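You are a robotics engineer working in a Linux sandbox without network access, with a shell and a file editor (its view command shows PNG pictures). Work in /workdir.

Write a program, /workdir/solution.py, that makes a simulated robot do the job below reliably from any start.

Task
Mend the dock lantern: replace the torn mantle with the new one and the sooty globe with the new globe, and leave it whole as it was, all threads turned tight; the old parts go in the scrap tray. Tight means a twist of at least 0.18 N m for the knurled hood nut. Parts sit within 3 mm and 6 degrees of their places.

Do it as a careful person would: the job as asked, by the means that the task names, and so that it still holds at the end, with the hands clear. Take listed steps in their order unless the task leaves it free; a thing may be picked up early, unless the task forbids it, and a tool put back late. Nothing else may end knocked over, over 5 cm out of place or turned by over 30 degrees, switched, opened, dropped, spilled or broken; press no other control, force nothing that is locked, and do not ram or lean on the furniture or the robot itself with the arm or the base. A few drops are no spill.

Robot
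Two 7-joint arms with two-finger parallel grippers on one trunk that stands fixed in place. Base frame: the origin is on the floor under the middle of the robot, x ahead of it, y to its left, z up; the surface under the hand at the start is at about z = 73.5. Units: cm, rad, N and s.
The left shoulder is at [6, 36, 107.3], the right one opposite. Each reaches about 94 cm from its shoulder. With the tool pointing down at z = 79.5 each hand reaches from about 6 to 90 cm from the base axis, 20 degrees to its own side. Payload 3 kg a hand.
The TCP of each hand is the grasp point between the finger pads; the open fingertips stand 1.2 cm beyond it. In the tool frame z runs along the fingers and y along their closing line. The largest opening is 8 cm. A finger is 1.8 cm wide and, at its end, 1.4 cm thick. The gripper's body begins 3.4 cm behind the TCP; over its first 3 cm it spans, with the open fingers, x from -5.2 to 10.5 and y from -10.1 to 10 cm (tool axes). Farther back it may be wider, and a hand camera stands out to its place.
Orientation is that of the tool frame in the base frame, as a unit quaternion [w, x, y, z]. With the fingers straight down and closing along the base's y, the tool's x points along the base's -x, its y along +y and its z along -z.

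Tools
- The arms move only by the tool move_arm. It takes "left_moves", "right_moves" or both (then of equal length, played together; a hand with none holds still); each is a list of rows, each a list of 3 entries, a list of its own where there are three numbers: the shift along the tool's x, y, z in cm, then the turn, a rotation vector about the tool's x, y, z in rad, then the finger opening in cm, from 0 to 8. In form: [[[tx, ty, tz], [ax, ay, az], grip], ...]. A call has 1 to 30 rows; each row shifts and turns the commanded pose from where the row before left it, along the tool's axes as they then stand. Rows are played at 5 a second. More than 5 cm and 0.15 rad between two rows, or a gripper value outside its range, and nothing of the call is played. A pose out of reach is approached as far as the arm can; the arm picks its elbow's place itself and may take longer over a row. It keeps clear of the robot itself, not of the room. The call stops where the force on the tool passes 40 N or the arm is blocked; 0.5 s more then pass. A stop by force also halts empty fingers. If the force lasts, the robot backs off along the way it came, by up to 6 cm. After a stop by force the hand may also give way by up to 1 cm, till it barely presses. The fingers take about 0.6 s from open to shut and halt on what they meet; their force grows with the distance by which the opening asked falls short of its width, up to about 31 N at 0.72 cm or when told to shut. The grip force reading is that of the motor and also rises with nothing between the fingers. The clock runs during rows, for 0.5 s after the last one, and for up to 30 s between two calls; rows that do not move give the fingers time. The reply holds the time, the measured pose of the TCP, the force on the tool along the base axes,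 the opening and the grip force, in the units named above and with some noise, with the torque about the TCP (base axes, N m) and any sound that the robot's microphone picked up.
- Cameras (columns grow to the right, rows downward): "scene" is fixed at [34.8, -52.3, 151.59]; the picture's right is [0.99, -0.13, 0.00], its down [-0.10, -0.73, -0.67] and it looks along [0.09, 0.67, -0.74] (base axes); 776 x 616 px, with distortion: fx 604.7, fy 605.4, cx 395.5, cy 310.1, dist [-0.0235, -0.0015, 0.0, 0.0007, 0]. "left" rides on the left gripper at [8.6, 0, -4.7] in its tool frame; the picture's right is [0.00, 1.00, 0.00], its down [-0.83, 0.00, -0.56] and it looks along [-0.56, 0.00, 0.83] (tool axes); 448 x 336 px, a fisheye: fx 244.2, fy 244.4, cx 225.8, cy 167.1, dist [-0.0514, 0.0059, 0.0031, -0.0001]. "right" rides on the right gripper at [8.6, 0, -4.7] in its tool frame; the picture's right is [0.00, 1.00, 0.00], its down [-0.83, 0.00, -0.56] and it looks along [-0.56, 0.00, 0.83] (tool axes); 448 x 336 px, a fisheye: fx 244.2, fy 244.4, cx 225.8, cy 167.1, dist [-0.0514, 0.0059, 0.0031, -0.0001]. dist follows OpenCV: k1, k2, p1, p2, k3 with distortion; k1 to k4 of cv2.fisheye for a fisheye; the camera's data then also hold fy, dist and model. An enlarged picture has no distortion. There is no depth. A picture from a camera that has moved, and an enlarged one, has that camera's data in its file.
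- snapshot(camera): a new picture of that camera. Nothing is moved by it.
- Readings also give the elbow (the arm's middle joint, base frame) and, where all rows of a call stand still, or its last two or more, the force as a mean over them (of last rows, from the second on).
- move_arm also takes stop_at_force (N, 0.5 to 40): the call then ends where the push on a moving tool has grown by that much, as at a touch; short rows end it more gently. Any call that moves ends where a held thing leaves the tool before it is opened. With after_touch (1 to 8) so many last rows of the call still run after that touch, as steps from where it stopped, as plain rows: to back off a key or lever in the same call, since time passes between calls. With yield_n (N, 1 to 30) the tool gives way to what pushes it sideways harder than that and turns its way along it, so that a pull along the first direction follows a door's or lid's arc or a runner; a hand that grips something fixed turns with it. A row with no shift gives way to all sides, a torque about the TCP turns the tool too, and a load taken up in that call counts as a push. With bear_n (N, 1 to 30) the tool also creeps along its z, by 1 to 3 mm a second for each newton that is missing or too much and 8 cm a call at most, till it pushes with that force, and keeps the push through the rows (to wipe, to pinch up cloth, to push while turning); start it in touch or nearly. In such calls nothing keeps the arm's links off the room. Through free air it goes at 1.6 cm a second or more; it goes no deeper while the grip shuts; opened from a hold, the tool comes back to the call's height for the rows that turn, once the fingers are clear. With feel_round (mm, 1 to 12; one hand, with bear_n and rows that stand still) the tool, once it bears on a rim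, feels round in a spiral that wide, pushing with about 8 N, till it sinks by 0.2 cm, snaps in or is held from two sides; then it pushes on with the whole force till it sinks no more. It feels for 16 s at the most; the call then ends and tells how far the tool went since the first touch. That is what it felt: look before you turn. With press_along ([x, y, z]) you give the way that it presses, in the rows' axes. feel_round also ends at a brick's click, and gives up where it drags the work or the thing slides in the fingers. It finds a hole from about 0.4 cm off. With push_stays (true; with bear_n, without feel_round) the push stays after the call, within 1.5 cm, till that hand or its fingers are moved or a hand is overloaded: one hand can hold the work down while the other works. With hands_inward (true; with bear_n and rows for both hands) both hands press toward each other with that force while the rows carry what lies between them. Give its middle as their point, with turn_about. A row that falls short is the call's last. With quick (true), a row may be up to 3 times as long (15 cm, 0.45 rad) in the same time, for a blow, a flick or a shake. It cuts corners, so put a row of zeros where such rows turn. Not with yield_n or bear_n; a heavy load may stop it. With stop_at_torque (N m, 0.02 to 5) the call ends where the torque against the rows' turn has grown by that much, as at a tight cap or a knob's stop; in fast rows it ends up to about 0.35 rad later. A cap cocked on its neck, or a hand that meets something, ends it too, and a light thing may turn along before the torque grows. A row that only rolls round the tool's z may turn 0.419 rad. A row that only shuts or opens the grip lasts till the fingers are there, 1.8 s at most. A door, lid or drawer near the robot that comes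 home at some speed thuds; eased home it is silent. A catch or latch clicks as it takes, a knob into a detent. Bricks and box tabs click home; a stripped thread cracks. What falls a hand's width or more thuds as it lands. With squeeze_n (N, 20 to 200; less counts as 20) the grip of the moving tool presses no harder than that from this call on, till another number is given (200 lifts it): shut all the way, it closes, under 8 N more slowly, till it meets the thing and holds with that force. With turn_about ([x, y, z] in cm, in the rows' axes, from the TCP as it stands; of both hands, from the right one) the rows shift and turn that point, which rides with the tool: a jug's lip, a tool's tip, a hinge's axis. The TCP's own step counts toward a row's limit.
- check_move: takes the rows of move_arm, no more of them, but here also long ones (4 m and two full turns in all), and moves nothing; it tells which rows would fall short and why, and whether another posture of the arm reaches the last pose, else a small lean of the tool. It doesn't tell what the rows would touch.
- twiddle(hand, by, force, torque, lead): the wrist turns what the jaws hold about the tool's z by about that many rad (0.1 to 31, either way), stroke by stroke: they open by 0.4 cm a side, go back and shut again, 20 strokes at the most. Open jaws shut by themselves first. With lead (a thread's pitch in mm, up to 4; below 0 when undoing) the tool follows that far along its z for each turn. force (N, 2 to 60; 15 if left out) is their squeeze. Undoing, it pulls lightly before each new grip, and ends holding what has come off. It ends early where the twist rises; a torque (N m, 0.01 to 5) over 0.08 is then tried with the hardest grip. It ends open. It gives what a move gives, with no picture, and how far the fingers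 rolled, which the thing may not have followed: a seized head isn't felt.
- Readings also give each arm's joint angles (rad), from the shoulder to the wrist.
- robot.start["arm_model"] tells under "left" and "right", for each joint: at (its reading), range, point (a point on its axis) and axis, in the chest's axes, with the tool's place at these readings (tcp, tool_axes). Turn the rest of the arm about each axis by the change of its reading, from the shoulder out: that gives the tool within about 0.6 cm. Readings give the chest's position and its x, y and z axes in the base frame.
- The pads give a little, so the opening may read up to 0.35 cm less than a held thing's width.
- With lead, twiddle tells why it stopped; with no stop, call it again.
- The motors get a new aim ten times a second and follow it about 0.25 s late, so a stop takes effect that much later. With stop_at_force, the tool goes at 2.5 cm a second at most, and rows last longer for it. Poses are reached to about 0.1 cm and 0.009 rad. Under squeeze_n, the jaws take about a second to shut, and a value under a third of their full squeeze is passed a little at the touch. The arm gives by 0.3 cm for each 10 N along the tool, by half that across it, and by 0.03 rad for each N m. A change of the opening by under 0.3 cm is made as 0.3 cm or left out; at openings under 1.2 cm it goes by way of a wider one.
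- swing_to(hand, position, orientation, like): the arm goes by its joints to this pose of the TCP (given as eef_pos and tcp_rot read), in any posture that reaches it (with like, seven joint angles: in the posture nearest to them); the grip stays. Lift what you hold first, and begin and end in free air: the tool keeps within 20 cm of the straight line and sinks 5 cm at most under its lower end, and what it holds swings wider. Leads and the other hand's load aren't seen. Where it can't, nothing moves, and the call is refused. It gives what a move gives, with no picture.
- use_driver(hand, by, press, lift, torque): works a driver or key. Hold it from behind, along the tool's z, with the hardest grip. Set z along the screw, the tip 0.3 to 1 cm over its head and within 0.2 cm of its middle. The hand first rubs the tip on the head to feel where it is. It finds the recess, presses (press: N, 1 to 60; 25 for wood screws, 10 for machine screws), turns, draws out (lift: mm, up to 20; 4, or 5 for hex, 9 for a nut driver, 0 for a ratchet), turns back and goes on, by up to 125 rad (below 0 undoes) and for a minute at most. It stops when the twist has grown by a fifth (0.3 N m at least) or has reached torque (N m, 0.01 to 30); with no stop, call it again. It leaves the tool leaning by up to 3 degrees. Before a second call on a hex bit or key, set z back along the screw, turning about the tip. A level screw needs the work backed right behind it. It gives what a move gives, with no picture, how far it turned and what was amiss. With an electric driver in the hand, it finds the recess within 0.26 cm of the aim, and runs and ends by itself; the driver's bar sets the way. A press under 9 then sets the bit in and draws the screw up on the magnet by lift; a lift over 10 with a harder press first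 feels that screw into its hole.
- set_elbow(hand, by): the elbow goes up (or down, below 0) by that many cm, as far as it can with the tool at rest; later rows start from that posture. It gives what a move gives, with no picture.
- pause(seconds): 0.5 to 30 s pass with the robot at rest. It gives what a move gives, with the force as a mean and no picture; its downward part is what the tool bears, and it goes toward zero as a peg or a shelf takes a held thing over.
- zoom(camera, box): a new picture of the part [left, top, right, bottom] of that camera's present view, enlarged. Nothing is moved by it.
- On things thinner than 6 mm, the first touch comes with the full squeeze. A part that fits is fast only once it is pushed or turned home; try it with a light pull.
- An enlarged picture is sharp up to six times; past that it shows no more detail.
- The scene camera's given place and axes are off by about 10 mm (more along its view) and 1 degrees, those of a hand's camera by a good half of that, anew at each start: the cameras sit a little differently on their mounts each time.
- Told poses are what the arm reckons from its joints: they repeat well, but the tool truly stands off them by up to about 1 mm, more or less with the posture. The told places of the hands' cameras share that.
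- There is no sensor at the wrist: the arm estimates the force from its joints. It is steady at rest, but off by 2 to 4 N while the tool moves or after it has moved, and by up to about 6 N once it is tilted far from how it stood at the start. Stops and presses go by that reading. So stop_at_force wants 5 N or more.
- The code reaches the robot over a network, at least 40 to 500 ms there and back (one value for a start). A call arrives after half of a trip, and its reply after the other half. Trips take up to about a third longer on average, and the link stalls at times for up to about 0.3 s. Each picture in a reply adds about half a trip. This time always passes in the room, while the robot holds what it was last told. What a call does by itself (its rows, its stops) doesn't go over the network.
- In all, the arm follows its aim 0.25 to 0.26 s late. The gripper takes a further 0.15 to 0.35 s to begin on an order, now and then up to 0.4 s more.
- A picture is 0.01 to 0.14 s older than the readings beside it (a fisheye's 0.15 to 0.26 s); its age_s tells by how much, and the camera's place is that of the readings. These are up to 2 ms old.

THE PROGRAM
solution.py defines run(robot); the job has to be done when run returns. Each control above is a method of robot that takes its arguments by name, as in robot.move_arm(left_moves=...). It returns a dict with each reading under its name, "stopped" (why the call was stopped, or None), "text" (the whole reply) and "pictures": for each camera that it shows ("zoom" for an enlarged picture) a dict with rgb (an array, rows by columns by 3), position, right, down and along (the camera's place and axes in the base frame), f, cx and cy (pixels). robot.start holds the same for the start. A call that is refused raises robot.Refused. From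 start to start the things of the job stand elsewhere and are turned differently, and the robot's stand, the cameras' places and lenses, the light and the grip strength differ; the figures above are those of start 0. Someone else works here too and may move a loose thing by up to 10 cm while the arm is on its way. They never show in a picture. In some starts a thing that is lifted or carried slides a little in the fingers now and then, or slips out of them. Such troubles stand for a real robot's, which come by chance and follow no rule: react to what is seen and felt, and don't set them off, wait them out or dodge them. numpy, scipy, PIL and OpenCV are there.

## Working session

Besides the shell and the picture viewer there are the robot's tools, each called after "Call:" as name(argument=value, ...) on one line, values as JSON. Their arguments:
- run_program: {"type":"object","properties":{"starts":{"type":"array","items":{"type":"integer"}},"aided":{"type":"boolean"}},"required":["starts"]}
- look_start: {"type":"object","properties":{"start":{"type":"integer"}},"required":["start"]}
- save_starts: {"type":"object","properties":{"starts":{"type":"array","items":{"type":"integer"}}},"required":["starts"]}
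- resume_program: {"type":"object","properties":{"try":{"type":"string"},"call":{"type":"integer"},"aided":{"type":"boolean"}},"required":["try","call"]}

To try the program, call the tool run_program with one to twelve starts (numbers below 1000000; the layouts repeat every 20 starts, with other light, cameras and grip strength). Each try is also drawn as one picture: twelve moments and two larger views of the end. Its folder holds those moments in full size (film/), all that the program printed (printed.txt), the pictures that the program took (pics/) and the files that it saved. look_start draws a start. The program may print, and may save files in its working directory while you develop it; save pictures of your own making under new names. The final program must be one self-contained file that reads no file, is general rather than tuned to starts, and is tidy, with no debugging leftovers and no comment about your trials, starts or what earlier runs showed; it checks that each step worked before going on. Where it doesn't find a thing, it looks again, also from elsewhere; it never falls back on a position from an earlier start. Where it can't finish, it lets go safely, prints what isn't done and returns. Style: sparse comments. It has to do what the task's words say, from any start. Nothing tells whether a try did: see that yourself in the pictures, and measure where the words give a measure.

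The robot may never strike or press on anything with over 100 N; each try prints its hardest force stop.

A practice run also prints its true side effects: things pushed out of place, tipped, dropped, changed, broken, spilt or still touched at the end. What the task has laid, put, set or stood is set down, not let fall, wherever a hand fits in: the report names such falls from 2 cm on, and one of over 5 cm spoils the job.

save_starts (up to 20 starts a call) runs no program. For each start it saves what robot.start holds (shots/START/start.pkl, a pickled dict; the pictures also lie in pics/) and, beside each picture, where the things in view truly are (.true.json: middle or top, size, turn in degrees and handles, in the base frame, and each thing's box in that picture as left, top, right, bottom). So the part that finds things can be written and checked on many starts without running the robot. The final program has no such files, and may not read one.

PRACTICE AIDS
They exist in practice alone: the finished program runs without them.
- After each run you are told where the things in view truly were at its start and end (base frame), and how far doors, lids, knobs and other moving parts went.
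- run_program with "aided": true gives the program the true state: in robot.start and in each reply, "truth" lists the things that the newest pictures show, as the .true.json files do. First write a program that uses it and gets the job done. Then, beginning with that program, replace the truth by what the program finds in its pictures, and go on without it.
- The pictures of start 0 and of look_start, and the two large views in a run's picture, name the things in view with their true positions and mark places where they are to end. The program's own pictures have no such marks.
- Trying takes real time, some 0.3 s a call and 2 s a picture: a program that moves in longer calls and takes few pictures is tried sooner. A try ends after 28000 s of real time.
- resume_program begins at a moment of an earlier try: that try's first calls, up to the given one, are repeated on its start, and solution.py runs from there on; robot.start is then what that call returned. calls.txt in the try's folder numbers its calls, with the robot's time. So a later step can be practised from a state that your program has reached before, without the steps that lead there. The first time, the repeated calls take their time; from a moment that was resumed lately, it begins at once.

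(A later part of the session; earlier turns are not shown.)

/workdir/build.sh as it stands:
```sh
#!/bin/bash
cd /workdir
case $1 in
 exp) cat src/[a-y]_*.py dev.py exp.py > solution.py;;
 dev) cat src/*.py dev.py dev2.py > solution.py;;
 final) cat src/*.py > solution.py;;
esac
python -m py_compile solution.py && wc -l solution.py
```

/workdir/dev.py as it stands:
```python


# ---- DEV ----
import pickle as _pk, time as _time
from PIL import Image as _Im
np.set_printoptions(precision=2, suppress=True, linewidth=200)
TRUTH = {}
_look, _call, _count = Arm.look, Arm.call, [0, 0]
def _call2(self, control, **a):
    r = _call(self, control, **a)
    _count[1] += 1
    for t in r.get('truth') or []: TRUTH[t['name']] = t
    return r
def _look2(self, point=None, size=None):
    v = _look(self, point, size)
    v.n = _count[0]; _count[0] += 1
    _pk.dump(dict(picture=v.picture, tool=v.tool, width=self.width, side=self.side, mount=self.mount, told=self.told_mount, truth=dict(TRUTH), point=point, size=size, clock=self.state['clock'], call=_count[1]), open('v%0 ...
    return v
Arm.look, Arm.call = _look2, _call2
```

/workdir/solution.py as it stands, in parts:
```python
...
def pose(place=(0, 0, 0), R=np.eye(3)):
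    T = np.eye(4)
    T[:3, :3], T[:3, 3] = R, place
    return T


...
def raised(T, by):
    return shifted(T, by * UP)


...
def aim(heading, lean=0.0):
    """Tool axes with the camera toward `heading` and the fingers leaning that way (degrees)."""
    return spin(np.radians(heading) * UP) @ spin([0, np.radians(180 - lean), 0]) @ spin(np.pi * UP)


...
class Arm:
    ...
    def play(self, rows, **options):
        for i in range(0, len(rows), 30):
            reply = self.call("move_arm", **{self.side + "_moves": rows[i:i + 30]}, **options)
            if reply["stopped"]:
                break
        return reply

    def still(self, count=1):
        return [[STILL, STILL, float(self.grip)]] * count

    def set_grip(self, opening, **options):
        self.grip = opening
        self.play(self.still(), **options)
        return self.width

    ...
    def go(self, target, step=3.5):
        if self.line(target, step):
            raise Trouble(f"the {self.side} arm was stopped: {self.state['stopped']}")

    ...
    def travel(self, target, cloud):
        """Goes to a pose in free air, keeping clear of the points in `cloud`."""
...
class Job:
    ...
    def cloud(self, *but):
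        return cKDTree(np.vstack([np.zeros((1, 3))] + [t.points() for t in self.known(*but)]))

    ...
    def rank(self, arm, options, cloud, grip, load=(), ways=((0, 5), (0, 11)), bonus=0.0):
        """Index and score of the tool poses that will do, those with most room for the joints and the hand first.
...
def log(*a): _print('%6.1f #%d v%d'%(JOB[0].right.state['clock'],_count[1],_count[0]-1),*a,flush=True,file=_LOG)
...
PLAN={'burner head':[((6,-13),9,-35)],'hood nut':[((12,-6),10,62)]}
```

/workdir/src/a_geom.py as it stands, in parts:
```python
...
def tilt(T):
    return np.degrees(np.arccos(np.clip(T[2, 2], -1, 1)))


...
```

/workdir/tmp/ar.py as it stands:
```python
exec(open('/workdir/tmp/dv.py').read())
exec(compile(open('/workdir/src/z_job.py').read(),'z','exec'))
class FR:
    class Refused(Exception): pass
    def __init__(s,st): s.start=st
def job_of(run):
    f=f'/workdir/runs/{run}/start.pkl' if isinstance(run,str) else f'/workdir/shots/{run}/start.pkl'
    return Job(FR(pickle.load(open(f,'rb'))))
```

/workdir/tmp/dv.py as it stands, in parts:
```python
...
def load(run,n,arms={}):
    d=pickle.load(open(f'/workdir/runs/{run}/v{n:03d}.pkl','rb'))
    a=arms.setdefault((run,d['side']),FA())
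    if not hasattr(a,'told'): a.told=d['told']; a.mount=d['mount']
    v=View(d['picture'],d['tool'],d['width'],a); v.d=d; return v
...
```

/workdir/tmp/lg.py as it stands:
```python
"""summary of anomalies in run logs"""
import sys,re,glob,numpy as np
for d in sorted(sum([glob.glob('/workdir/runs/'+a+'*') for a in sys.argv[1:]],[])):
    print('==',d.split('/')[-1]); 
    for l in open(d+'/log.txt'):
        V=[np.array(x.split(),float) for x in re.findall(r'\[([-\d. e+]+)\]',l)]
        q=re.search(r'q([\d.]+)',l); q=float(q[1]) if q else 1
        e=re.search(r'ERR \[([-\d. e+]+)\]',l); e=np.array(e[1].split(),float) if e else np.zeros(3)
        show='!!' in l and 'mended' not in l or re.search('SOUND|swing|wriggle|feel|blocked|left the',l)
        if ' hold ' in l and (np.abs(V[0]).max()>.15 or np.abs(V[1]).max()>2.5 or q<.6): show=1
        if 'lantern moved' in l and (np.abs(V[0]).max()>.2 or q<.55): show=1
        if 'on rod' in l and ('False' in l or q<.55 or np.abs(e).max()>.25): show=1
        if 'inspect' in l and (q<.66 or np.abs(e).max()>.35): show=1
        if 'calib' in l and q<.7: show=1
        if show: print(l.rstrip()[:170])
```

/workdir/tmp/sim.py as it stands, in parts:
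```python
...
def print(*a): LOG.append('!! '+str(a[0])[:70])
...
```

```bash
cd /workdir && grep -v 'twist' $(ls -d runs/* | tail -1)/log.txt | cut -c1-175
```

```text
 498.9 #283 v-1 MOVE burner head fit_on
 502.8 #284 v-1     move_arm  [61.26 -8.63 88.19]  stopped in row 15 (right hand): the force on the tool passed its limit at 57 N (the readings are from after the stop); the c
 502.8 #284 v-1 !! Trying again, as the right arm was stopped: stopped in row 15 (right hand): the force on the tool passed its limit at 57 N (the readings are from after the 
 514.4 #288 v0   inspect burner head [ 67.98 -12.14  74.52] tilt 0.0 ERR [-0.02  0.06 -0.08] (true tilt 0) q0.93
 518.7 #291 v1   inspect burner head [ 67.99 -12.12  74.55] tilt 0.0 ERR [-0.01  0.08 -0.05] (true tilt 0) q0.92
 527.5 #298 v1  closed burner head 2.92 30.6 hd 130 lean 40 [-2.37 -1.27  2.25  1.28  1.4   1.65  0.53]
 530.5 #299 v1 STAGED DROP burner head
 539.4 #302 v1     move_arm  [46.4   1.76 83.49]  stopped in row 2 (right hand): the force on the tool passed its limit at 40 N (the readings are from after the stop); the com
 539.4 #302 v1 !! Trying again, as the right arm was stopped: stopped in row 2 (right hand): the force on the tool passed its limit at 40 N (the readings are from after the st
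 558.6 #307 v2   hold burner head w 2.92 d [ 0.05  0.03 -0.16] [ 0.03  1.77 -0.  ] q0.81  1.8 ERR [ 0.05  0.01 -0.16] (true tilt 2)
 563.0 #309 v2     touch [ 68.12 -12.14  75.82] [1.3, -0.6, 0.7] d): the force on the tool changed by as mu
 564.2 #310 v2  let go burner head [ 68.19 -12.2   74.47] tilt 0.2 ERR [ 0.09  0.1  -0.13] (true tilt 0) hd 120 lean 38 [-2.32 -1.22  2.26  1.41  1.46  1.54  0.61]
 567.8 #313 v3   inspect burner head [ 68.13 -12.3   74.53] tilt 0.0 ERR [ 0.03  0.   -0.07] (true tilt 0) q0.90
 569.9 #315 v4   inspect burner head [ 68.12 -12.27  74.54] tilt 0.0 ERR [ 0.02  0.03 -0.06] (true tilt 0) q0.92
 574.1 #318 v5   inspect burner head [ 68.12 -12.29  74.55] tilt 0.0 ERR [ 0.02  0.01 -0.05] (true tilt 0) q0.92
 585.9 #328 v5  closed burner head 3.04 31.0 hd 130 lean 40 [-2.38 -1.27  2.26  1.27  1.4   1.66  0.53]
 589.0 #330 v6   hold burner head w 3.04 d [-0.03  0.04 -0.09] [ 0.    0.17 -0.  ] q0.92  0.2 ERR [-0.02  0.02 -0.15] (true tilt 0)
 593.1 #332 v7   hold burner head w 3.04 d [-0.01 -0.01  0.05] [-0.01 -0.29 -0.  ] q0.88  0.3 ERR [-0.05  0.05 -0.08] (true tilt 0)
 593.1 #334 v9 !! Trying again, as the lantern is not seen where it was.
 602.8 #337 v10   hold burner head w 2.92 d [ 0.08  0.01 -0.06] [ 0.01  0.5  -0.  ] q0.88  0.6 ERR [ 0.04  0.07 -0.09] (true tilt 0)
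 607.0 #339 v10     touch [ 68.17 -12.29  75.73] [-1.0, -1.7, -1.2] d): the force on the tool changed by as mu
 608.2 #340 v10  let go burner head [ 68.22 -12.31  74.47] tilt 0.0 ERR [ 0.02 -0.01 -0.13] (true tilt 0) hd 120 lean 40 [-2.31 -1.26  2.21  1.4   1.53  1.6   0.6 ]
 611.8 #343 v11   inspect burner head [ 68.18 -12.29  74.53] tilt 0.0 ERR [-0.02  0.01 -0.07] (true tilt 0) q0.92
 613.9 #345 v12   inspect burner head [ 68.18 -12.3   74.52] tilt 0.0 ERR [-0.02 -0.   -0.08] (true tilt 0) q0.92
 618.1 #348 v13   inspect burner head [ 68.17 -12.32  74.56] tilt 0.0 ERR [-0.03 -0.02 -0.04] (true tilt 0) q0.92
 628.7 #357 v13  closed burner head 3.04 31.3 hd 129 lean 40 [-2.36 -1.31  2.2   1.27  1.45  1.69  0.53]
 631.7 #359 v14   hold burner head w 3.04 d [ 0.02  0.03 -0.09] [-0.1   0.28  0.  ] q0.92  0.3 ERR [-0.02  0.06 -0.15] (true tilt 1)
 635.8 #361 v15   hold burner head w 2.92 d [-0.06 -0.   -0.19] [-0.07 -0.25 -0.  ] q0.90  0.6 ERR [-0.02 -0.   -0.09] (true tilt 1)
 635.8 #363 v17 !! Trying again, as the lantern is not seen where it was.
 645.4 #366 v18   hold burner head w 2.9 d [ 0.    0.   -0.37] [-0.05 -0.82 -0.  ] q0.88  0.8 ERR [0.03 0.03 0.02] (true tilt 2)
 649.6 #368 v18     touch [ 68.21 -12.39  76.4 ] [-0.7, -0.7, 0.8] d): the force on the tool changed by as mu
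 650.9 #369 v18  let go burner head [ 68.18 -12.29  74.61] tilt 0.2 ERR [-0.02  0.11  0.01] (true tilt 0) hd 120 lean 41 [-2.32 -1.26  2.2   1.39  1.53  1.63  0.61]
 654.4 #372 v19   inspect burner head [ 68.17 -12.32  74.53] tilt 0.0 ERR [-0.03  0.08 -0.07] (true tilt 0) q0.93
 656.6 #374 v20   inspect burner head [ 68.12 -12.35  74.51] tilt 0.0 ERR [-0.08  0.05 -0.09] (true tilt 0) q0.92
 660.3 #377 v21   inspect burner head [ 68.2  -12.3   74.55] tilt 0.0 ERR [ 0.    0.1  -0.05] (true tilt 0) q0.93
 667.9 #383 v21  closed burner head 3.06 31.0 hd 130 lean 40 [-2.35 -1.31  2.19  1.27  1.46  1.69  0.53]
 671.0 #385 v22   hold burner head w 3.06 d [ 0.04  0.03 -0.09] [ 0.01  0.21 -0.  ] q0.93  0.2 ERR [-0.02  0.07 -0.07] (true tilt 0)
 675.0 #387 v23   hold burner head w 3.06 d [-0.01 -0.    0.04] [-0.02 -0.37 -0.  ] q0.88  0.5 ERR [-0.06  0.09 -0.06] (true tilt 0)
 675.0 #389 v25 !! Trying again, as the lantern is not seen where it was.
 684.6 #392 v26   hold burner head w 2.94 d [ 0.13  0.01 -0.06] [ 0.02  1.08 -0.  ] q0.84  1.0 ERR [-0.04 -0.01 -0.08] (true tilt 1)
 689.1 #394 v26     touch [ 68.   -12.16  75.78] [0.7, -0.8, -2.4] d): the force on the tool changed by as mu
 690.7 #395 v26  let go burner head [ 68.12 -12.3   74.47] tilt 0.3 ERR [ 0.02  0.   -0.13] (true tilt 0) hd 120 lean 39 [-2.29 -1.27  2.19  1.41  1.54  1.61  0.61]
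 694.3 #398 v27   inspect burner head [ 68.09 -12.27  74.54] tilt 0.0 ERR [-0.01  0.03 -0.06] (true tilt 0) q0.91
 696.4 #400 v28   inspect burner head [ 68.09 -12.28  74.53] tilt 0.0 ERR [-0.01  0.02 -0.07] (true tilt 0) q0.91
 700.6 #403 v29   inspect burner head [ 68.1  -12.24  74.55] tilt 0.0 ERR [ 0.    0.06 -0.05] (true tilt 0) q0.92
 705.3 #406 v29  closed burner head 3.04 30.8 hd 130 lean 40 [-2.35 -1.32  2.19  1.26  1.47  1.7   0.53]
 708.3 #408 v30   hold burner head w 3.04 d [ 0.02  0.04 -0.1 ] [ 0.07  0.2  -0.  ] q0.92  0.2 ERR [-0.03 -0.   -0.09] (true tilt 0)
 712.4 #410 v31   hold burner head w 3.02 d [-0.01 -0.01  0.04] [ 0.06 -0.24  0.  ] q0.90  0.4 ERR [-0.03  0.07 -0.03] (true tilt 1)
 712.4 #412 v33 !! Trying again, as the lantern is not seen where it was.
 721.9 #415 v34   hold burner head w 3.02 d [ 0.01  0.01 -0.05] [ 0.06  0.33 -0.  ] q0.89  0.4 ERR [ 0.06  0.09 -0.1 ] (true tilt 0)
 726.2 #417 v34     touch [ 68.14 -12.28  75.73] [-0.6, 0.2, -0.6] d): the force on the tool changed by as mu
 727.7 #418 v34  let go burner head [ 68.19 -12.29  74.45] tilt 0.1 ERR [-0.01  0.01 -0.15] (true tilt 0) hd 120 lean 40 [-2.3  -1.28  2.19  1.39  1.54  1.62  0.61]
 730.8 #421 v35   inspect burner head [ 68.17 -12.31  74.54] tilt 0.0 ERR [-0.03 -0.01 -0.06] (true tilt 0) q0.92
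 733.0 #423 v36   inspect burner head [ 68.17 -12.31  74.51] tilt 0.0 ERR [-0.03 -0.01 -0.09] (true tilt 0) q0.92
 736.6 #426 v37   inspect burner head [ 68.16 -12.29  74.56] tilt 0.0 ERR [-0.04  0.01 -0.04] (true tilt 0) q0.93
 748.3 #436 v37  closed burner head 3.04 31.2 hd 130 lean 40 [-2.35 -1.32  2.18  1.27  1.47  1.7   0.52]
 751.3 #438 v38   hold burner head w 3.04 d [ 0.03  0.03 -0.09] [ 0.    0.22 -0.  ] q0.93  0.1 ERR [ 0.05  0.08 -0.1 ] (true tilt 0)
 755.4 #440 v39   hold burner head w 3.04 d [-0.01 -0.    0.04] [-0.03 -0.29 -0.  ] q0.87  0.4 ERR [0.01 0.06 0.03] (true tilt 0)
 755.4 #442 v41 !! Trying again, as the lantern is not seen where it was.
 764.7 #445 v42   hold burner head w 3.04 d [ 0.01 -0.   -0.05] [ 0.05  0.45 -0.  ] q0.90  0.6 ERR [-0.    0.05 -0.09] (true tilt 0)
 769.1 #447 v42     touch [ 68.16 -12.31  75.81] [-0.1, -0.8, -0.2] d): the force on the tool changed by as mu
 770.4 #448 v42  let go burner head [ 68.2  -12.32  74.46] tilt 0.1 ERR [-0.    0.18 -0.14] (true tilt 0) hd 120 lean 40 [-2.29 -1.27  2.18  1.4   1.55  1.62  0.61]
 774.0 #451 v43   inspect burner head [ 68.22 -12.41  74.52] tilt 0.0 ERR [ 0.02  0.09 -0.08] (true tilt 0) q0.92
 776.1 #453 v44   inspect burner head [ 68.26 -12.38  74.53] tilt 0.0 ERR [ 0.06  0.12 -0.07] (true tilt 0) q0.92
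 780.2 #456 v45   inspect burner head [ 68.24 -12.42  74.56] tilt 0.0 ERR [ 0.04  0.08 -0.04] (true tilt 0) q0.93
 790.0 #464 v45  closed burner head 3.08 30.4 hd 130 lean 40 [-2.35 -1.32  2.18  1.27  1.48  1.7   0.52]
 793.0 #466 v46   hold burner head w 3.08 d [-0.01  0.04 -0.1 ] [ 0.01  0.28 -0.  ] q0.93  0.2 ERR [ 0.01  0.04 -0.1 ] (true tilt 0)
 797.0 #468 v47   hold burner head w 2.92 d [ 0.02 -0.01  0.03] [ 0.   -1.25  0.  ] q0.91  1.1 ERR [ 0.01  0.02 -0.09] (true tilt 1)
 797.0 #470 v49 !! Trying again, as the lantern is not seen where it was.
 802.1 #471 v49 !! Stopped, as the burner head could not be moved. Not done: putting the burner head back; putting the hood back; screwing the nut on; making sure that the nut
 806.6 #473 v50   hold burner head w 2.92 d [ 0.02  0.01 -0.07] [ 0.05  0.42 -0.  ] q0.91  0.3 ERR [ 0.06  0.06 -0.08] (true tilt 0)
 811.0 #475 v50     touch [ 68.15 -12.35  75.82] [-1.4, -0.7, -0.8] d): the force on the tool changed by as mu
 812.5 #476 v50  let go burner head [ 68.16 -12.3   74.44] tilt 0.3 ERR [ 0.06 -0.   -0.16] (true tilt 0) hd 120 lean 41 [-2.3  -1.27  2.18  1.4   1.56  1.63  0.59]
 815.8 #479 v51   inspect burner head [ 68.12 -12.27  74.53] tilt 0.0 ERR [ 0.02  0.03 -0.07] (true tilt 0) q0.93
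```

View /workdir/runs/025_start0/film.png

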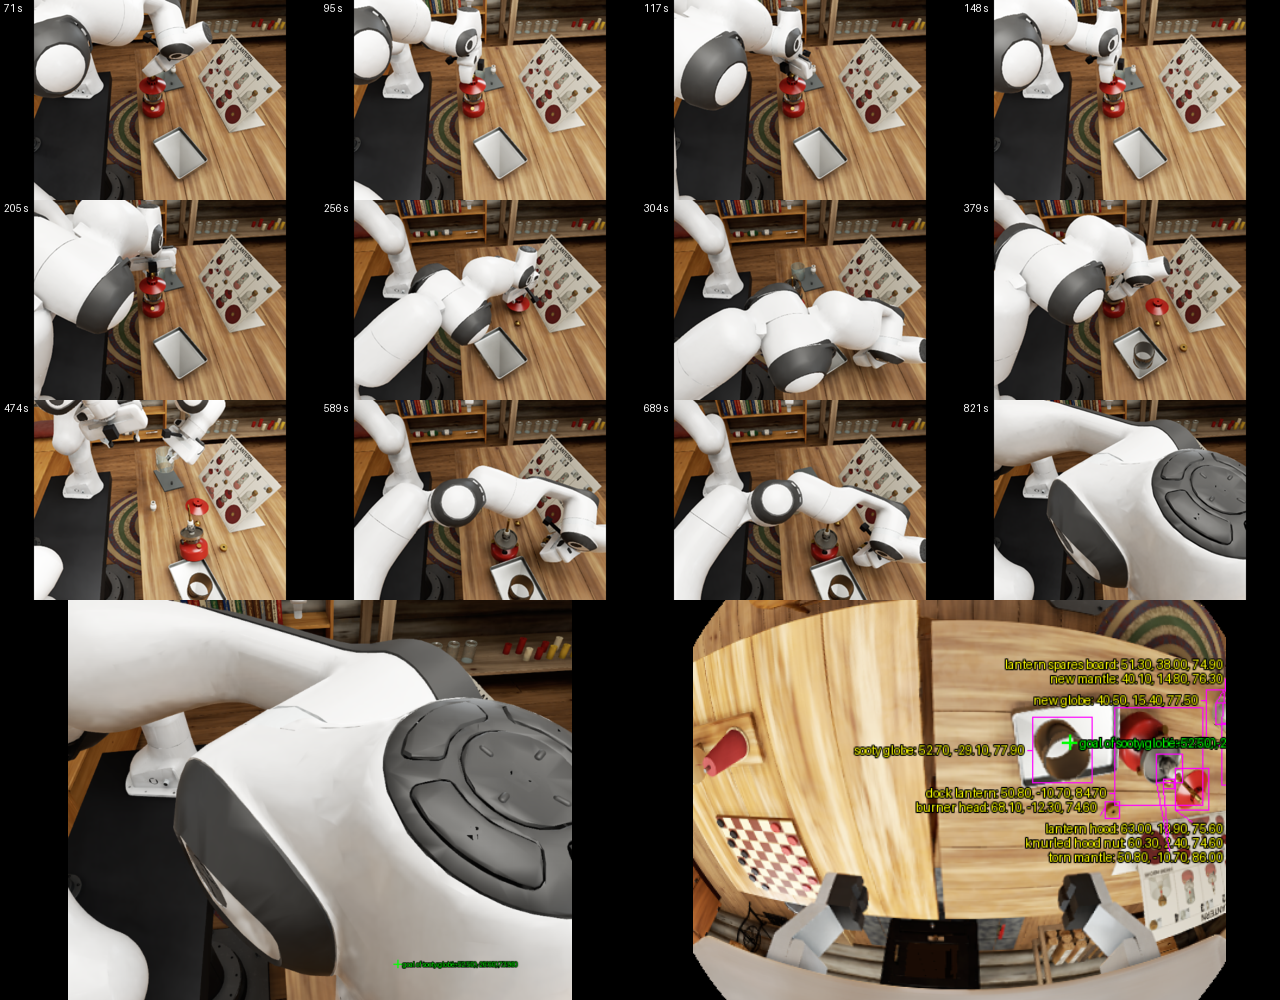

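```bash
cd /workdir && paste <(head -283 runs/018_start0/calls.txt) <(head -283 runs/025_start0/calls.txt) | awk '{d=$2-$6; if ((d-p)^2>0.09) print $0, d; p=d}' | head -20; sed -n '/MOVE sooty/,/MOVE new mantle/p' runs/018_start0/log.txt | cut -c1-170
```

```text
141 271.0 s move_arm	141 270.6 s move_arm 0.4
161 310.0 s move_arm	161 308.9 s move_arm 1.1
186 350.3 s move_arm	186 348.2 s move_arm 2.1
206 378.9 s move_arm	206 377.4 s move_arm 1.5
207 385.6 s move_arm	207 378.6 s move_arm 7
211 396.3 s move_arm	211 384.3 s move_arm 12
215 402.0 s move_arm	215 388.7 s move_arm 13.3
216 403.2 s move_arm	216 390.7 s move_arm 12.5
222 414.8 s move_arm	222 401.1 s move_arm 13.7
246 457.0 s move_arm	246 443.3 s move_arm 13.7
249 462.2 s move_arm	249 448.2 s move_arm 14
 310.0 #162 v29 MOVE sooty globe scrap
 313.8 #164 v30   lantern moved [ 0.01  0.08 -0.  ] [0.76 0.76 0.71] q0.76
 330.9 #176 v30  closed sooty globe 0.48 31.5 hd 170 lean 45 [0.5  0.58 0.3  1.75 0.47 1.35 0.74]
 337.5 #178 v31   hold sooty globe w 0.46 d [-0.07 -0.07 -0.06] [-0.07 -0.01  0.  ] q0.78  0.0 ERR [-0.    0.13 -0.11] (true tilt 0)
 342.8 #182 v32   tray [ 47.93 -11.54  73.5 ] tilt 0.0 ERR [-0.57  0.06 -1.5 ] (true tilt 0) q0.96
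 346.1 #184 v33   hold sooty globe w 0.46 d [-0.11 -0.04 -0.31] [ 0.34  2.02 -0.  ] q0.85  2.0 ERR [-0.03  0.09 -0.08] (true tilt 2)
 350.3 #186 v33     touch [ 46.52 -17.48  81.73] [0.3, 0.3, 0.0] ): the force on the tool changed by as muc
 351.5 #187 v33  let go sooty globe [ 49.79 -15.38  77.85] tilt 0.3 ERR [-0.01  0.02 -0.05] (true tilt 0) hd 120 lean 43 [0.12 0.37 0.09 2.36 0.9  0.93 0.52]
 355.0 #190 v34   inspect sooty globe [ 49.77 -15.36  77.83] tilt 0.0 ERR [-0.03  0.04 -0.07] (true tilt 0) q0.90
 357.4 #192 v35   tray [ 48.3  -11.43  73.5 ] tilt 0.0 ERR [-0.2   0.17 -1.5 ] (true tilt 0) q0.95
 357.4 #192 v35 MOVE torn mantle scrap
 360.9 #194 v36   lantern moved [ 0.01 -0.   -0.  ] [0.85 0.85 0.88] q0.88
 378.9 #206 v36  closed torn mantle 2.0 17.5 hd 150 lean 52 [0.45 0.63 0.36 1.78 0.72 1.17 0.86]
 385.6 #208 v37   hold torn mantle w 2.0 d [0.02 0.05 0.05] [ 0.25 -0.2   0.  ] q0.89  0.4 ERR [0.   0.01 0.05] (true tilt 0)
 389.1 #210 v38   tray [ 47.96 -11.42  73.5 ] tilt 0.0 ERR [-0.54  0.18 -1.5 ] (true tilt 0) q0.96
 397.6 #213 v39   hold torn mantle w 2.0 d [-0.    0.   -0.03] [ 0.07  0.12 -0.  ] q0.89  0.3 ERR [-0.02 -0.06  0.01] (true tilt 0)
 402.0 #215 v39     touch [46.05 -7.36 79.78] [-0.5, 2.2, -0.3] d): the force on the tool changed by as mu
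 403.2 #216 v39  let go torn mantle [46.17 -7.56 76.71] tilt 0.2 ERR [-0.03 -0.06  0.01] (true tilt 0) hd -51 lean 52 [ 0.58  0.55  0.29  2.2  -1.25  1.16 -0.42]
 407.0 #219 v40   inspect torn mantle [46.18 -7.55 76.73] tilt 0.0 ERR [-0.02 -0.05  0.03] (true tilt 0) q0.95
 409.7 #221 v41   tray [ 48.37 -11.55  73.5 ] tilt 0.0 ERR [-0.13  0.05 -1.5 ] (true tilt 0) q0.94
 414.8 #222 v41 MOVE new mantle fit_on
```

```bash
cd /workdir && cat > tmp/x4.py <<'E'

_chk=Job.check_hold; PLAN={}; RNG=[None]
def _chk2(s,arm,part):
    key=(part.name,CUR[0])
    if PLAN.get(key) and PLAN[key][0]>0: PLAN[key][0]-=1
    elif key in PLAN:
        how=PLAN.pop(key)[1]; log('STAGED DROP',part.name,how); r=RNG[0]
        if how=='tumble':
            opts=[]
            while len(opts)<12:
                a=r.uniform(-1.7,1.0); d=r.uniform(10,17); lean=r.choice([60,-30]) if part is s.nut else -30 if part is s.head else 0
                opts=[pose(s.lantern.pose[:3,3]+[d*np.cos(a),d*np.sin(a),r.uniform(8,12)],aim(hd,lean)) for hd in range(0,360,20)]
                rk=s.rank(arm,opts,s.cloud(),4,arm.load)
                if not rk: opts=[]
            arm.travel(opts[rk[0][0]],s.cloud())
        arm.set_grip(part.opening,squeeze_n=200); arm.play(arm.still(3))
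        if how=='tumble': arm.go(raised(arm.tool,2))
        arm.set_grip(0)
    return _chk(s,arm,part)
Job.check_hold=_chk2
CUR=[None]; _mv0=Job.move
def _mv1(s,a,p,put,done): CUR[0]=put.__name__; return _mv0(s,a,p,put,done)
Job.move=_mv1
_run=run
def run(robot):
    r=RNG[0]=np.random.default_rng(int(abs(robot.start['right_eef_pos'][0])*100+abs(robot.start['left_eef_pos'][1])*7))
    PLAN['burner head','fit_on']=[0,'tumble']; PLAN['hood nut','screw_on']=[0,'tumble']
    C=[('hood','park',0),('hood','fit_on',0),('torn mantle','scrap',0),('torn mantle','scrap',1),('sooty globe','scrap',0),('sooty globe','scrap',1),('new mantle','fit_on',0),('new globe','fit_on',0),('burner head','park',0)]
    for i in r.choice(len(C),3,replace=False): PLAN[C[i][:2]]=[C[i][2],'plain']
    _run(robot)
E
./build.sh dev && cat tmp/x4.py >> solution.py && python -m py_compile solution.py; sed -i "s/re.search('SOUND|swing/re.search('STAGED|SOUND|swing/" tmp/lg.py
```

```text
1508 solution.py
```

Call:
run_program(starts=[2,4,8,10], aided=true)

```text
start 2: the program ran to its end; ended at 3362 s after 1424 calls; force stops 0; side effects: none; picture: runs/026_start2/film.png
truly, at the start (base frame, cm): dock lantern middle [41.0, 4.5, 84.7], turned -86.0 degrees; new mantle middle [41.7, 27.5, 77.2], turned 12.0 degrees; new globe middle [45.4, 35.1, 78.4], turned 62.0 degrees; lantern hood middle [41.0, 4.4, 92.5], turned -86.0 degrees; knurled hood nut middle [41.0, 4.4, 95.7], turned -86.0 degrees; sooty globe middle [41.0, 4.4, 87.2], turned -86.0 degrees; dock scrap top [46.3, -18.8, 73.9], turned -99.0 degrees; lantern leaflet middle [75.7, 18.9, 86.8], turned -88.0 degrees
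truly, at the end (base frame, cm): dock lantern middle [41.0, 4.5, 84.7], turned -85.0 degrees; new mantle middle [41.0, 4.5, 86.0], turned 12.0 degrees; new globe middle [41.0, 4.5, 87.2], turned 101.0 degrees; burner head middle [14.5, 13.0, 6.0], turned -54.0 degrees; lantern hood middle [59.4, -3.2, 75.6], turned -86.0 degrees; knurled hood nut middle [65.0, -11.6, 74.6], turned 162.0 degrees; torn mantle middle [47.2, -14.9, 76.7], turned -35.0 degrees; sooty globe middle [45.3, -23.0, 77.9], turned -106.0 degrees; dock scrap top [46.4, -18.8, 73.9], turned -100.0 degrees; lantern spares board middle [46.8, 32.6, 74.9], turned -116.0 degrees
263 Trying again, as the hood slipped out.
476 Trying again, as the new mantle slipped out.
640 Trying again, as the burner head slipped out.
857 Trying again, as the burner head was not found.
1063 Trying again, as the burner head was not found.
1272 Trying again, as the burner head was not found.
1459 Trying again, as the burner head was not found.
1666 Trying again, as the burner head was not found.
1870 Trying again, as the burner head was not found.
2089 Trying again, as the burner head was not found.
2284 Trying again, as the burner head was not found.
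2504 Trying again, as the burner head was not found.
2684 Trying again, as the burner head was not found.
2894 Trying again, as the burner head was not found.
3129 Trying again, as the burner head was not found.
3340 Trying again, as the burner head is not where it was.
3355 Stopped, as the burner head could not be moved. Not done: putting the burner head back; putting the hood back; screwing the nut on; making sure that the nut is tight.

start 4: the program ran to its end; ended at 2544 s after 1102 calls; force stops 1, the hardest at 46 N; side effects: game chair was pushed out of place; picture: runs/026_start4/film.png
truly, at the start (base frame, cm): dock lantern middle [49.6, 4.2, 84.7], turned -83.0 degrees; new mantle middle [62.7, 26.4, 77.2], turned 35.0 degrees; new globe middle [52.6, 34.3, 78.4], turned 53.0 degrees; lantern hood middle [49.6, 4.2, 92.5], turned -83.0 degrees; knurled hood nut middle [49.6, 4.2, 95.7], turned -83.0 degrees; sooty globe middle [49.6, 4.2, 87.2], turned -83.0 degrees; dock scrap top [60.3, -22.0, 73.9], turned -63.0 degrees; lantern spares board middle [58.0, 34.7, 74.9], turned -98.0 degrees; scrap tray middle [60.3, -22.0, 75.0], turned -63.0 degrees; lantern leaflet middle [88.4, 3.9, 86.8], turned -82.0 degrees
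truly, at the end (base frame, cm): dock lantern middle [49.6, 4.2, 84.7], turned -83.0 degrees; new mantle middle [49.7, 4.1, 86.0], turned -84.0 degrees; new globe middle [49.7, 4.1, 87.2], turned 64.0 degrees; burner head middle [57.7, -4.1, 75.0], turned 120.0 degrees; lantern hood middle [70.6, -1.4, 75.6], turned 7.0 degrees; knurled hood nut middle [72.9, -12.2, 74.6], turned -136.0 degrees; torn mantle middle [58.2, -18.1, 76.7], turned 86.0 degrees; sooty globe middle [62.1, -25.5, 77.9], turned -163.0 degrees; dock scrap top [60.3, -22.0, 73.9], turned -63.0 degrees
342 Trying again, as the sooty globe slipped out.
448 Trying again, as the new mantle slipped out.
694 Trying again, as the burner head slipped out.
844 Trying again, as the burner head is not where it was.
1038 Trying again, as the burner head was not found.
1135 Trying again, as the burner head is not where it was.
1233 Trying again, as the burner head is not where it was.
1437 Trying again, as the burner head was not found.
1616 Trying again, as the burner head is not where it was.
1708 Trying again, as the burner head is not where it was.
1900 Trying again, as the burner head was not found.
1927 Trying again, as the burner head is not where it was.
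2100 Trying again, as the burner head was not found.
2258 Trying again, as the burner head was not found.
2417 Trying again, as the burner head was not found.
2525 Trying again, as the burner head is not where it was.
2538 Stopped, as the burner head could not be moved. Not done: putting the burner head back; putting the hood back; screwing the nut on; making sure that the nut is tight.

start 8: the program ran to its end; ended at 1772 s after 827 calls; force stops 0; side effects: none; picture: runs/026_start8/film.png
truly, at the start (base frame, cm): dock lantern middle [56.8, 5.1, 84.7], turned -97.0 degrees; new mantle middle [57.7, 27.1, 77.2], turned -72.0 degrees; new globe middle [66.3, 43.4, 78.4], turned 7.0 degrees; lantern hood middle [56.8, 5.0, 92.5], turned -97.0 degrees; knurled hood nut middle [56.8, 5.0, 95.7], turned -97.0 degrees; sooty globe middle [56.8, 5.0, 87.2], turned -97.0 degrees; dock scrap top [64.9, -22.1, 73.9], turned -120.0 degrees; scrap tray middle [64.9, -22.1, 75.0], turned -120.0 degrees
truly, at the end (base frame, cm): dock lantern middle [56.8, 5.2, 84.7], turned -97.0 degrees; new mantle middle [56.8, 5.1, 86.0], turned -157.0 degrees; new globe middle [56.9, 5.2, 87.2], turned -35.0 degrees; lantern hood middle [56.8, 5.1, 92.5], turned -167.0 degrees; knurled hood nut middle [56.8, 5.2, 95.7], turned -137.0 degrees; torn mantle middle [66.8, -18.3, 76.7], turned -2.0 degrees; sooty globe middle [62.3, -25.7, 77.9], turned -105.0 degrees; dock scrap top [64.9, -22.1, 73.9], turned -120.0 degrees
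503 Trying again, as the new mantle slipped out.
626 Trying again, as the new globe slipped out.
648 Trying again, as the new globe is not where it was.
767 Trying again, as the burner head slipped out.
860 Trying again, as the burner head is not where it was.
881 Trying again, as the burner head is not where it was.
898 Trying again, as the burner head is not where it was.
923 Trying again, as the burner head is not where it was.
948 Trying again, as the burner head is not where it was.
969 Trying again, as the burner head is not where it was.
992 Trying again, as the burner head is not where it was.
1198 Trying again, as the hood slipped out.
1322 Trying again, as the hood nut slipped out.
1488 Trying again, as the hood nut did not touch down where it should.
1772 The lantern is mended.

start 10: the program ran to its end; ended at 1173 s after 623 calls; force stops 0; side effects: none; picture: runs/026_start10/film.png
truly, at the start (base frame, cm): dock lantern middle [39.5, -2.4, 84.7], turned -113.0 degrees; new mantle middle [52.0, 14.2, 77.2], turned 81.0 degrees; new globe middle [51.5, 22.6, 78.4], turned -171.0 degrees; lantern hood middle [39.5, -2.5, 92.5], turned -113.0 degrees; knurled hood nut middle [39.5, -2.5, 95.7], turned -113.0 degrees; sooty globe middle [39.5, -2.5, 87.2], turned -113.0 degrees; dock scrap top [53.9, -39.2, 73.9], turned -97.0 degrees; lantern spares board middle [54.7, 17.4, 74.9], turned -86.0 degrees; scrap tray middle [53.9, -39.2, 75.0], turned -97.0 degrees
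truly, at the end (base frame, cm): dock lantern middle [39.6, -2.3, 84.7], turned -113.0 degrees; new mantle middle [39.5, -2.3, 86.0], turned 71.0 degrees; new globe middle [39.5, -2.3, 87.2], turned 158.0 degrees; lantern hood middle [39.5, -2.4, 92.5], turned -157.0 degrees; knurled hood nut middle [45.6, -16.5, 74.6], turned -111.0 degrees; torn mantle middle [54.4, -35.2, 76.7], turned 1.0 degrees; sooty globe middle [53.1, -43.5, 77.9], turned -161.0 degrees; dock scrap top [53.9, -39.2, 73.9], turned -97.0 degrees; scrap tray middle [53.9, -39.2, 75.0], turned -97.0 degrees; lantern leaflet middle [81.6, -4.9, 86.8], turned -87.0 degrees; lantern spares board middle [54.7, 17.4, 74.9], turned -86.0 degrees
253 Trying again, as the hood slipped out.
317 Trying again, as the burner head slipped out.
393 Trying again, as the sooty globe slipped out.
507 Trying again, as the fingers met something at the new mantle.
663 Trying again, as the burner head slipped out.
785 Trying again, as the hood nut is not where it was.
800 Trying again, as the hood nut is not where it was.
856 Trying again, as the hood nut slipped out.
900 Trying again, as the hood nut slipped out.
967 Trying again, as the hand met something over the hood nut.
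986 Trying again, as the hand met something over the hood nut.
1007 Trying again, as the hand met something over the hood nut.
1032 Trying again, as the hand met something over the hood nut.
1051 Trying again, as the hand met something over the hood nut.
1071 Trying again, as the hand met something over the hood nut.
1092 Trying again, as the hand met something over the hood nut.
1118 Trying again, as the hand met something over the hood nut.
1153 Trying again, as the hood nut did not come up freely.
1166 Stopped, as the hood nut could not be moved. Not done: screwing the nut on; making sure that the nut is tight.
1172 The right hand stays where it is, as the hood nut slipped out.
```

```bash
cd /workdir; sed -n '/MOVE hood nut screw/,$p' runs/026_start10/log.txt | grep -v twist | cut -c1-190 | head -60; echo; grep -B4 -A3 'met something at' runs/026_start10/log.txt | cut -c1-190
```

```text
 779.5 #455 v77 MOVE hood nut screw_on
 784.6 #458 v78   inspect hood nut [ 63.97 -15.85  74.6 ] tilt 0.0 ERR [-4.13  3.75 -0.  ] (true tilt 0) q0.74
 784.6 #458 v78 !! Trying again, as the hood nut is not where it was.
 800.3 #462 v79   inspect hood nut None q0.24
 800.3 #462 v79 !! Trying again, as the hood nut is not where it was.
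 813.2 #464 v79  find hood nut [ 63.97 -15.85  74.6 ]
 822.8 #468 v81   inspect hood nut [ 68.65 -20.2   74.57] tilt 0.0 ERR [-0.05  0.   -0.03] (true tilt 0) q0.87
 828.5 #470 v82   inspect hood nut [ 68.61 -20.18  74.59] tilt 0.0 ERR [-0.09  0.02 -0.01] (true tilt 0) q0.79
 833.5 #473 v83   inspect hood nut [ 68.66 -20.17  74.61] tilt 0.0 ERR [-0.04  0.03  0.01] (true tilt 0) q0.69
 844.1 #481 v83  closed hood nut 2.71 28.9 hd -160 lean 0 [ 0.26  0.79 -0.01  1.79  0.01  0.56 -0.11]
 847.1 #482 v83 STAGED DROP hood nut tumble
 856.5 #487 v83 !! Trying again, as the hood nut slipped out.
 857.9 #488 v83  let go hood nut [ 48.67 -13.35  83.31] tilt 30.2 ERR [ 0.77 -0.95  8.71] (true tilt 0) hd -60 lean 30 [-0.56  0.48  0.89  2.39  0.27  0.57 -2.04]
 868.5 #490 v83  find hood nut [ 48.67 -13.35  83.31]
 879.9 #494 v85   inspect hood nut [ 47.91 -12.4   74.6 ] tilt 0.0 ERR [ 0.01 -0.   -0.  ] (true tilt 0) q0.78
 882.4 #496 v86   inspect hood nut [ 47.94 -12.38  74.53] tilt 0.0 ERR [ 0.04  0.02 -0.07] (true tilt 0) q0.87
 885.9 #499 v87   inspect hood nut [ 47.97 -12.37  74.55] tilt 0.0 ERR [ 0.07  0.03 -0.05] (true tilt 0) q0.85
 898.0 #509 v87  closed hood nut 2.67 29.2 hd 160 lean 44 [-1.93 -1.1   2.18  1.87  1.18  1.67 -0.03]
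 900.2 #510 v87     touch [ 47.98 -12.37  79.  ] [0.4, 2.7, 0.5] ): the held thing left the tool; the comma
 900.2 #510 v87 !! Trying again, as the hood nut slipped out.
 901.4 #511 v87  let go hood nut [ 47.98 -12.37  78.55] tilt 0.1 ERR [-0.42 -0.07  3.95] (true tilt 0) hd 160 lean 44 [-1.89 -1.03  2.12  1.9   1.13  1.71 -0.01]
 914.0 #513 v87  find hood nut [ 47.98 -12.37  78.55]
 922.0 #517 v89   inspect hood nut [ 48.38 -12.26  74.58] tilt 0.0 ERR [-0.02  0.04 -0.02] (true tilt 0) q0.82
 923.9 #519 v90   inspect hood nut [ 48.41 -12.26  74.55] tilt 0.0 ERR [ 0.01  0.04 -0.05] (true tilt 0) q0.89
 928.0 #522 v91   inspect hood nut [ 48.4  -12.25  74.57] tilt 0.0 ERR [ 0.    0.05 -0.03] (true tilt 0) q0.87
 939.3 #532 v91  closed hood nut 2.74 28.9 hd 109 lean 44 [-1.86 -0.96  2.17  2.23  1.71  1.46  0.4 ]
 942.3 #534 v92   hold hood nut w 2.74 d [ 0.02  0.02 -0.03] [-0.02  0.91  0.  ] q0.87  0.9 ERR [ 0.05 -0.02 -0.07] (true tilt 0)
 944.9 #536 v93   hold hood nut w 2.74 d [-0.01  0.    0.06] [-0.04  0.07  0.  ] q0.88  0.2 ERR [ 0.07  0.06 -0.06] (true tilt 1)
 949.0 #538 v93     touch [ 45.6  -16.44  75.03] [-0.2, 1.3, 3.0] d): the force on the tool changed by as mu
 950.2 #539 v93  let go hood nut [ 45.63 -16.46  74.62] tilt 0.2 ERR [0.03 0.04 0.02] (true tilt 0) hd 100 lean 43 [-1.83 -0.91  2.14  2.4   1.8   1.42  0.38]
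 953.4 #542 v94   inspect hood nut [ 45.63 -16.48  74.56] tilt 0.0 ERR [ 0.03  0.02 -0.04] (true tilt 0) q0.87
 962.8 #546 v95   inspect hood nut [ 45.57 -16.49  74.6 ] tilt 0.0 ERR [-0.03  0.01  0.  ] (true tilt 0) q0.77
 966.9 #548 v95     touch [ 45.82 -16.52  79.14] [0.6, 0.2, 1.1] ): the arm was blocked (forearm on somethi
 966.9 #548 v95 !! Trying again, as the hand met something over the hood nut.
 983.1 #553 v96   inspect hood nut [ 45.58 -16.49  74.58] tilt 0.0 ERR [-0.02  0.01 -0.02] (true tilt 0) q0.81
 986.3 #555 v96     touch [ 45.73 -16.49  78.95] [-0.1, -0.2, 1.5] ): the arm was blocked (forearm on somethi
 986.3 #555 v96 !! Trying again, as the hand met something over the hood nut.
1002.5 #560 v97   inspect hood nut [ 45.59 -16.52  74.6 ] tilt 0.0 ERR [-0.01 -0.02  0.  ] (true tilt 0) q0.77
1007.4 #562 v97     touch [ 45.81 -16.66  79.13] [1.8, -0.7, -0.6] ): the arm was blocked; the commanded pose
1007.4 #562 v97 !! Trying again, as the hand met something over the hood nut.
1025.7 #568 v98   inspect hood nut [ 45.61 -16.46  74.59] tilt 0.0 ERR [ 0.01  0.04 -0.01] (true tilt 0) q0.75
1031.6 #570 v98     touch [ 45.77 -17.05  79.47] [0.7, 0.4, 0.3] ): the arm was blocked (forearm on somethi
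1031.6 #570 v98 !! Trying again, as the hand met something over the hood nut.
1047.5 #575 v99   inspect hood nut [ 45.63 -16.48  74.58] tilt 0.0 ERR [ 0.03  0.02 -0.02] (true tilt 0) q0.81
1050.7 #577 v99     touch [ 45.82 -16.34  78.91] [1.7, -0.2, -0.7] ): the arm was blocked (forearm on somethi
1050.7 #577 v99 !! Trying again, as the hand met something over the hood nut.
1066.8 #582 v100   inspect hood nut [ 45.59 -16.48  74.61] tilt 0.0 ERR [-0.01  0.02  0.01] (true tilt 0) q0.76
1071.2 #584 v100     touch [ 45.8  -16.46  78.94] [2.3, 0.2, -0.1] ): the arm was blocked (forearm on somethi
1071.2 #584 v100 !! Trying again, as the hand met something over the hood nut.
1089.4 #590 v101   inspect hood nut [ 45.63 -16.47  74.57] tilt 0.0 ERR [ 0.03  0.03 -0.03] (true tilt 0) q0.87
1092.5 #592 v101     touch [ 46.06 -16.39  79.3 ] [2.9, -1.8, 2.2] ): the arm was blocked (forearm on somethi
1092.5 #592 v101 !! Trying again, as the hand met something over the hood nut.
1113.0 #598 v102   inspect hood nut [ 45.58 -16.46  74.6 ] tilt 0.0 ERR [-0.02  0.04 -0.  ] (true tilt 0) q0.75
1118.5 #600 v102     touch [ 45.46 -17.    79.14] [1.9, 1.6, -0.5] ): the arm was blocked (forearm on somethi
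1118.5 #600 v102 !! Trying again, as the hand met something over the hood nut.
1135.9 #606 v103   inspect hood nut [ 45.6  -16.49  74.57] tilt 0.0 ERR [-0.    0.01 -0.03] (true tilt 0) q0.83
1140.0 #609 v104   inspect hood nut [ 45.62 -16.48  74.58] tilt 0.0 ERR [ 0.02  0.02 -0.02] (true tilt 0) q0.75
1151.8 #618 v104  closed hood nut 2.71 28.9 hd 50 lean 0 [-0.44  0.64  0.71  2.43 -1.14  0.44 -2.74]
1153.3 #619 v104     touch [ 45.59 -16.46  77.45] [1.3, 0.4, 0.8] ): the held thing left the tool; the comma
1153.3 #619 v104 !! Trying again, as the hood nut did not come up freely.

 492.6 #273 v47 MOVE new mantle fit_on
 497.4 #275 v48   inspect new mantle [51.99 14.22 77.24] tilt 0.0 ERR [-0.01  0.02  0.04] (true tilt 0) q0.83
 501.4 #278 v49   inspect new mantle [51.98 14.22 77.24] tilt 0.0 ERR [-0.02  0.02  0.04] (true tilt 0) q0.83
 507.1 #283 v49     touch [52.06 14.   81.85] [-0.7, 0.6, 0.5] : the arm was blocked; the commanded pose 
 507.1 #283 v49 !! Trying again, as the fingers met something at the new mantle.
 521.7 #288 v50   inspect new mantle [51.97 14.24 77.24] tilt 0.0 ERR [-0.03  0.04  0.04] (true tilt 0) q0.83
 525.7 #291 v51   inspect new mantle [51.98 14.24 77.25] tilt 0.0 ERR [-0.02  0.04  0.05] (true tilt 0) q0.84
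 538.3 #301 v51  closed new mantle 2.01 17.3 hd 100 lean 47 [ 0.56  0.67  0.07  1.87 -0.59  1.33 -0.4 ]
```

```bash
cd /workdir && grep -rh 'blocked' runs/026_start10/*.txt | head -2 | cut -c1-300; ls runs/026_start10 | grep -v pkl; ls runs/026_start10/film | head -20; python - <<'E'
exec(open('/workdir/tmp/ar.py').read())
for n in (95,96,97,98,100,101,102,103):
    d=pickle.load(open('runs/026_start10/v%03d.pkl'%n,'rb')); T=d['tool']; print(n,T[:3,3],round(np.degrees(np.arctan2(T[1,0],T[0,0]))),round(180-tilt(T)),d['clock'])
E
```

```text
 507.1 #283 v49     touch [52.06 14.   81.85] [-0.7, 0.6, 0.5] : the arm was blocked; the commanded pose 
 966.9 #548 v95     touch [ 45.82 -16.52  79.14] [0.6, 0.2, 1.1] ): the arm was blocked (forearm on somethi
calls.txt
film
film.png
log.txt
pics
printed.txt
solution.py
00_0s.png
01_47s.png
02_90s.png
03_113s.png
04_162s.png
05_274s.png
06_389s.png
07_535s.png
08_734s.png
09_864s.png
10_1015s.png
11_1173s.png
95 [ 45.59 -16.53  81.12] -110 0 962.8
96 [ 45.48 -16.52  81.09] -60 0 983.1
97 [ 45.5  -16.58  81.1 ] -110 0 1002.5
98 [ 45.54 -16.49  81.1 ] -10 0 1025.7
100 [ 45.66 -16.52  81.07] -110 0 1066.8
101 [ 45.6  -16.48  81.13] 160 0 1089.4
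102 [ 45.62 -16.46  81.07] -10 0 1113.0
103 [ 45.55 -16.41  81.12] 50 0 1135.9
```

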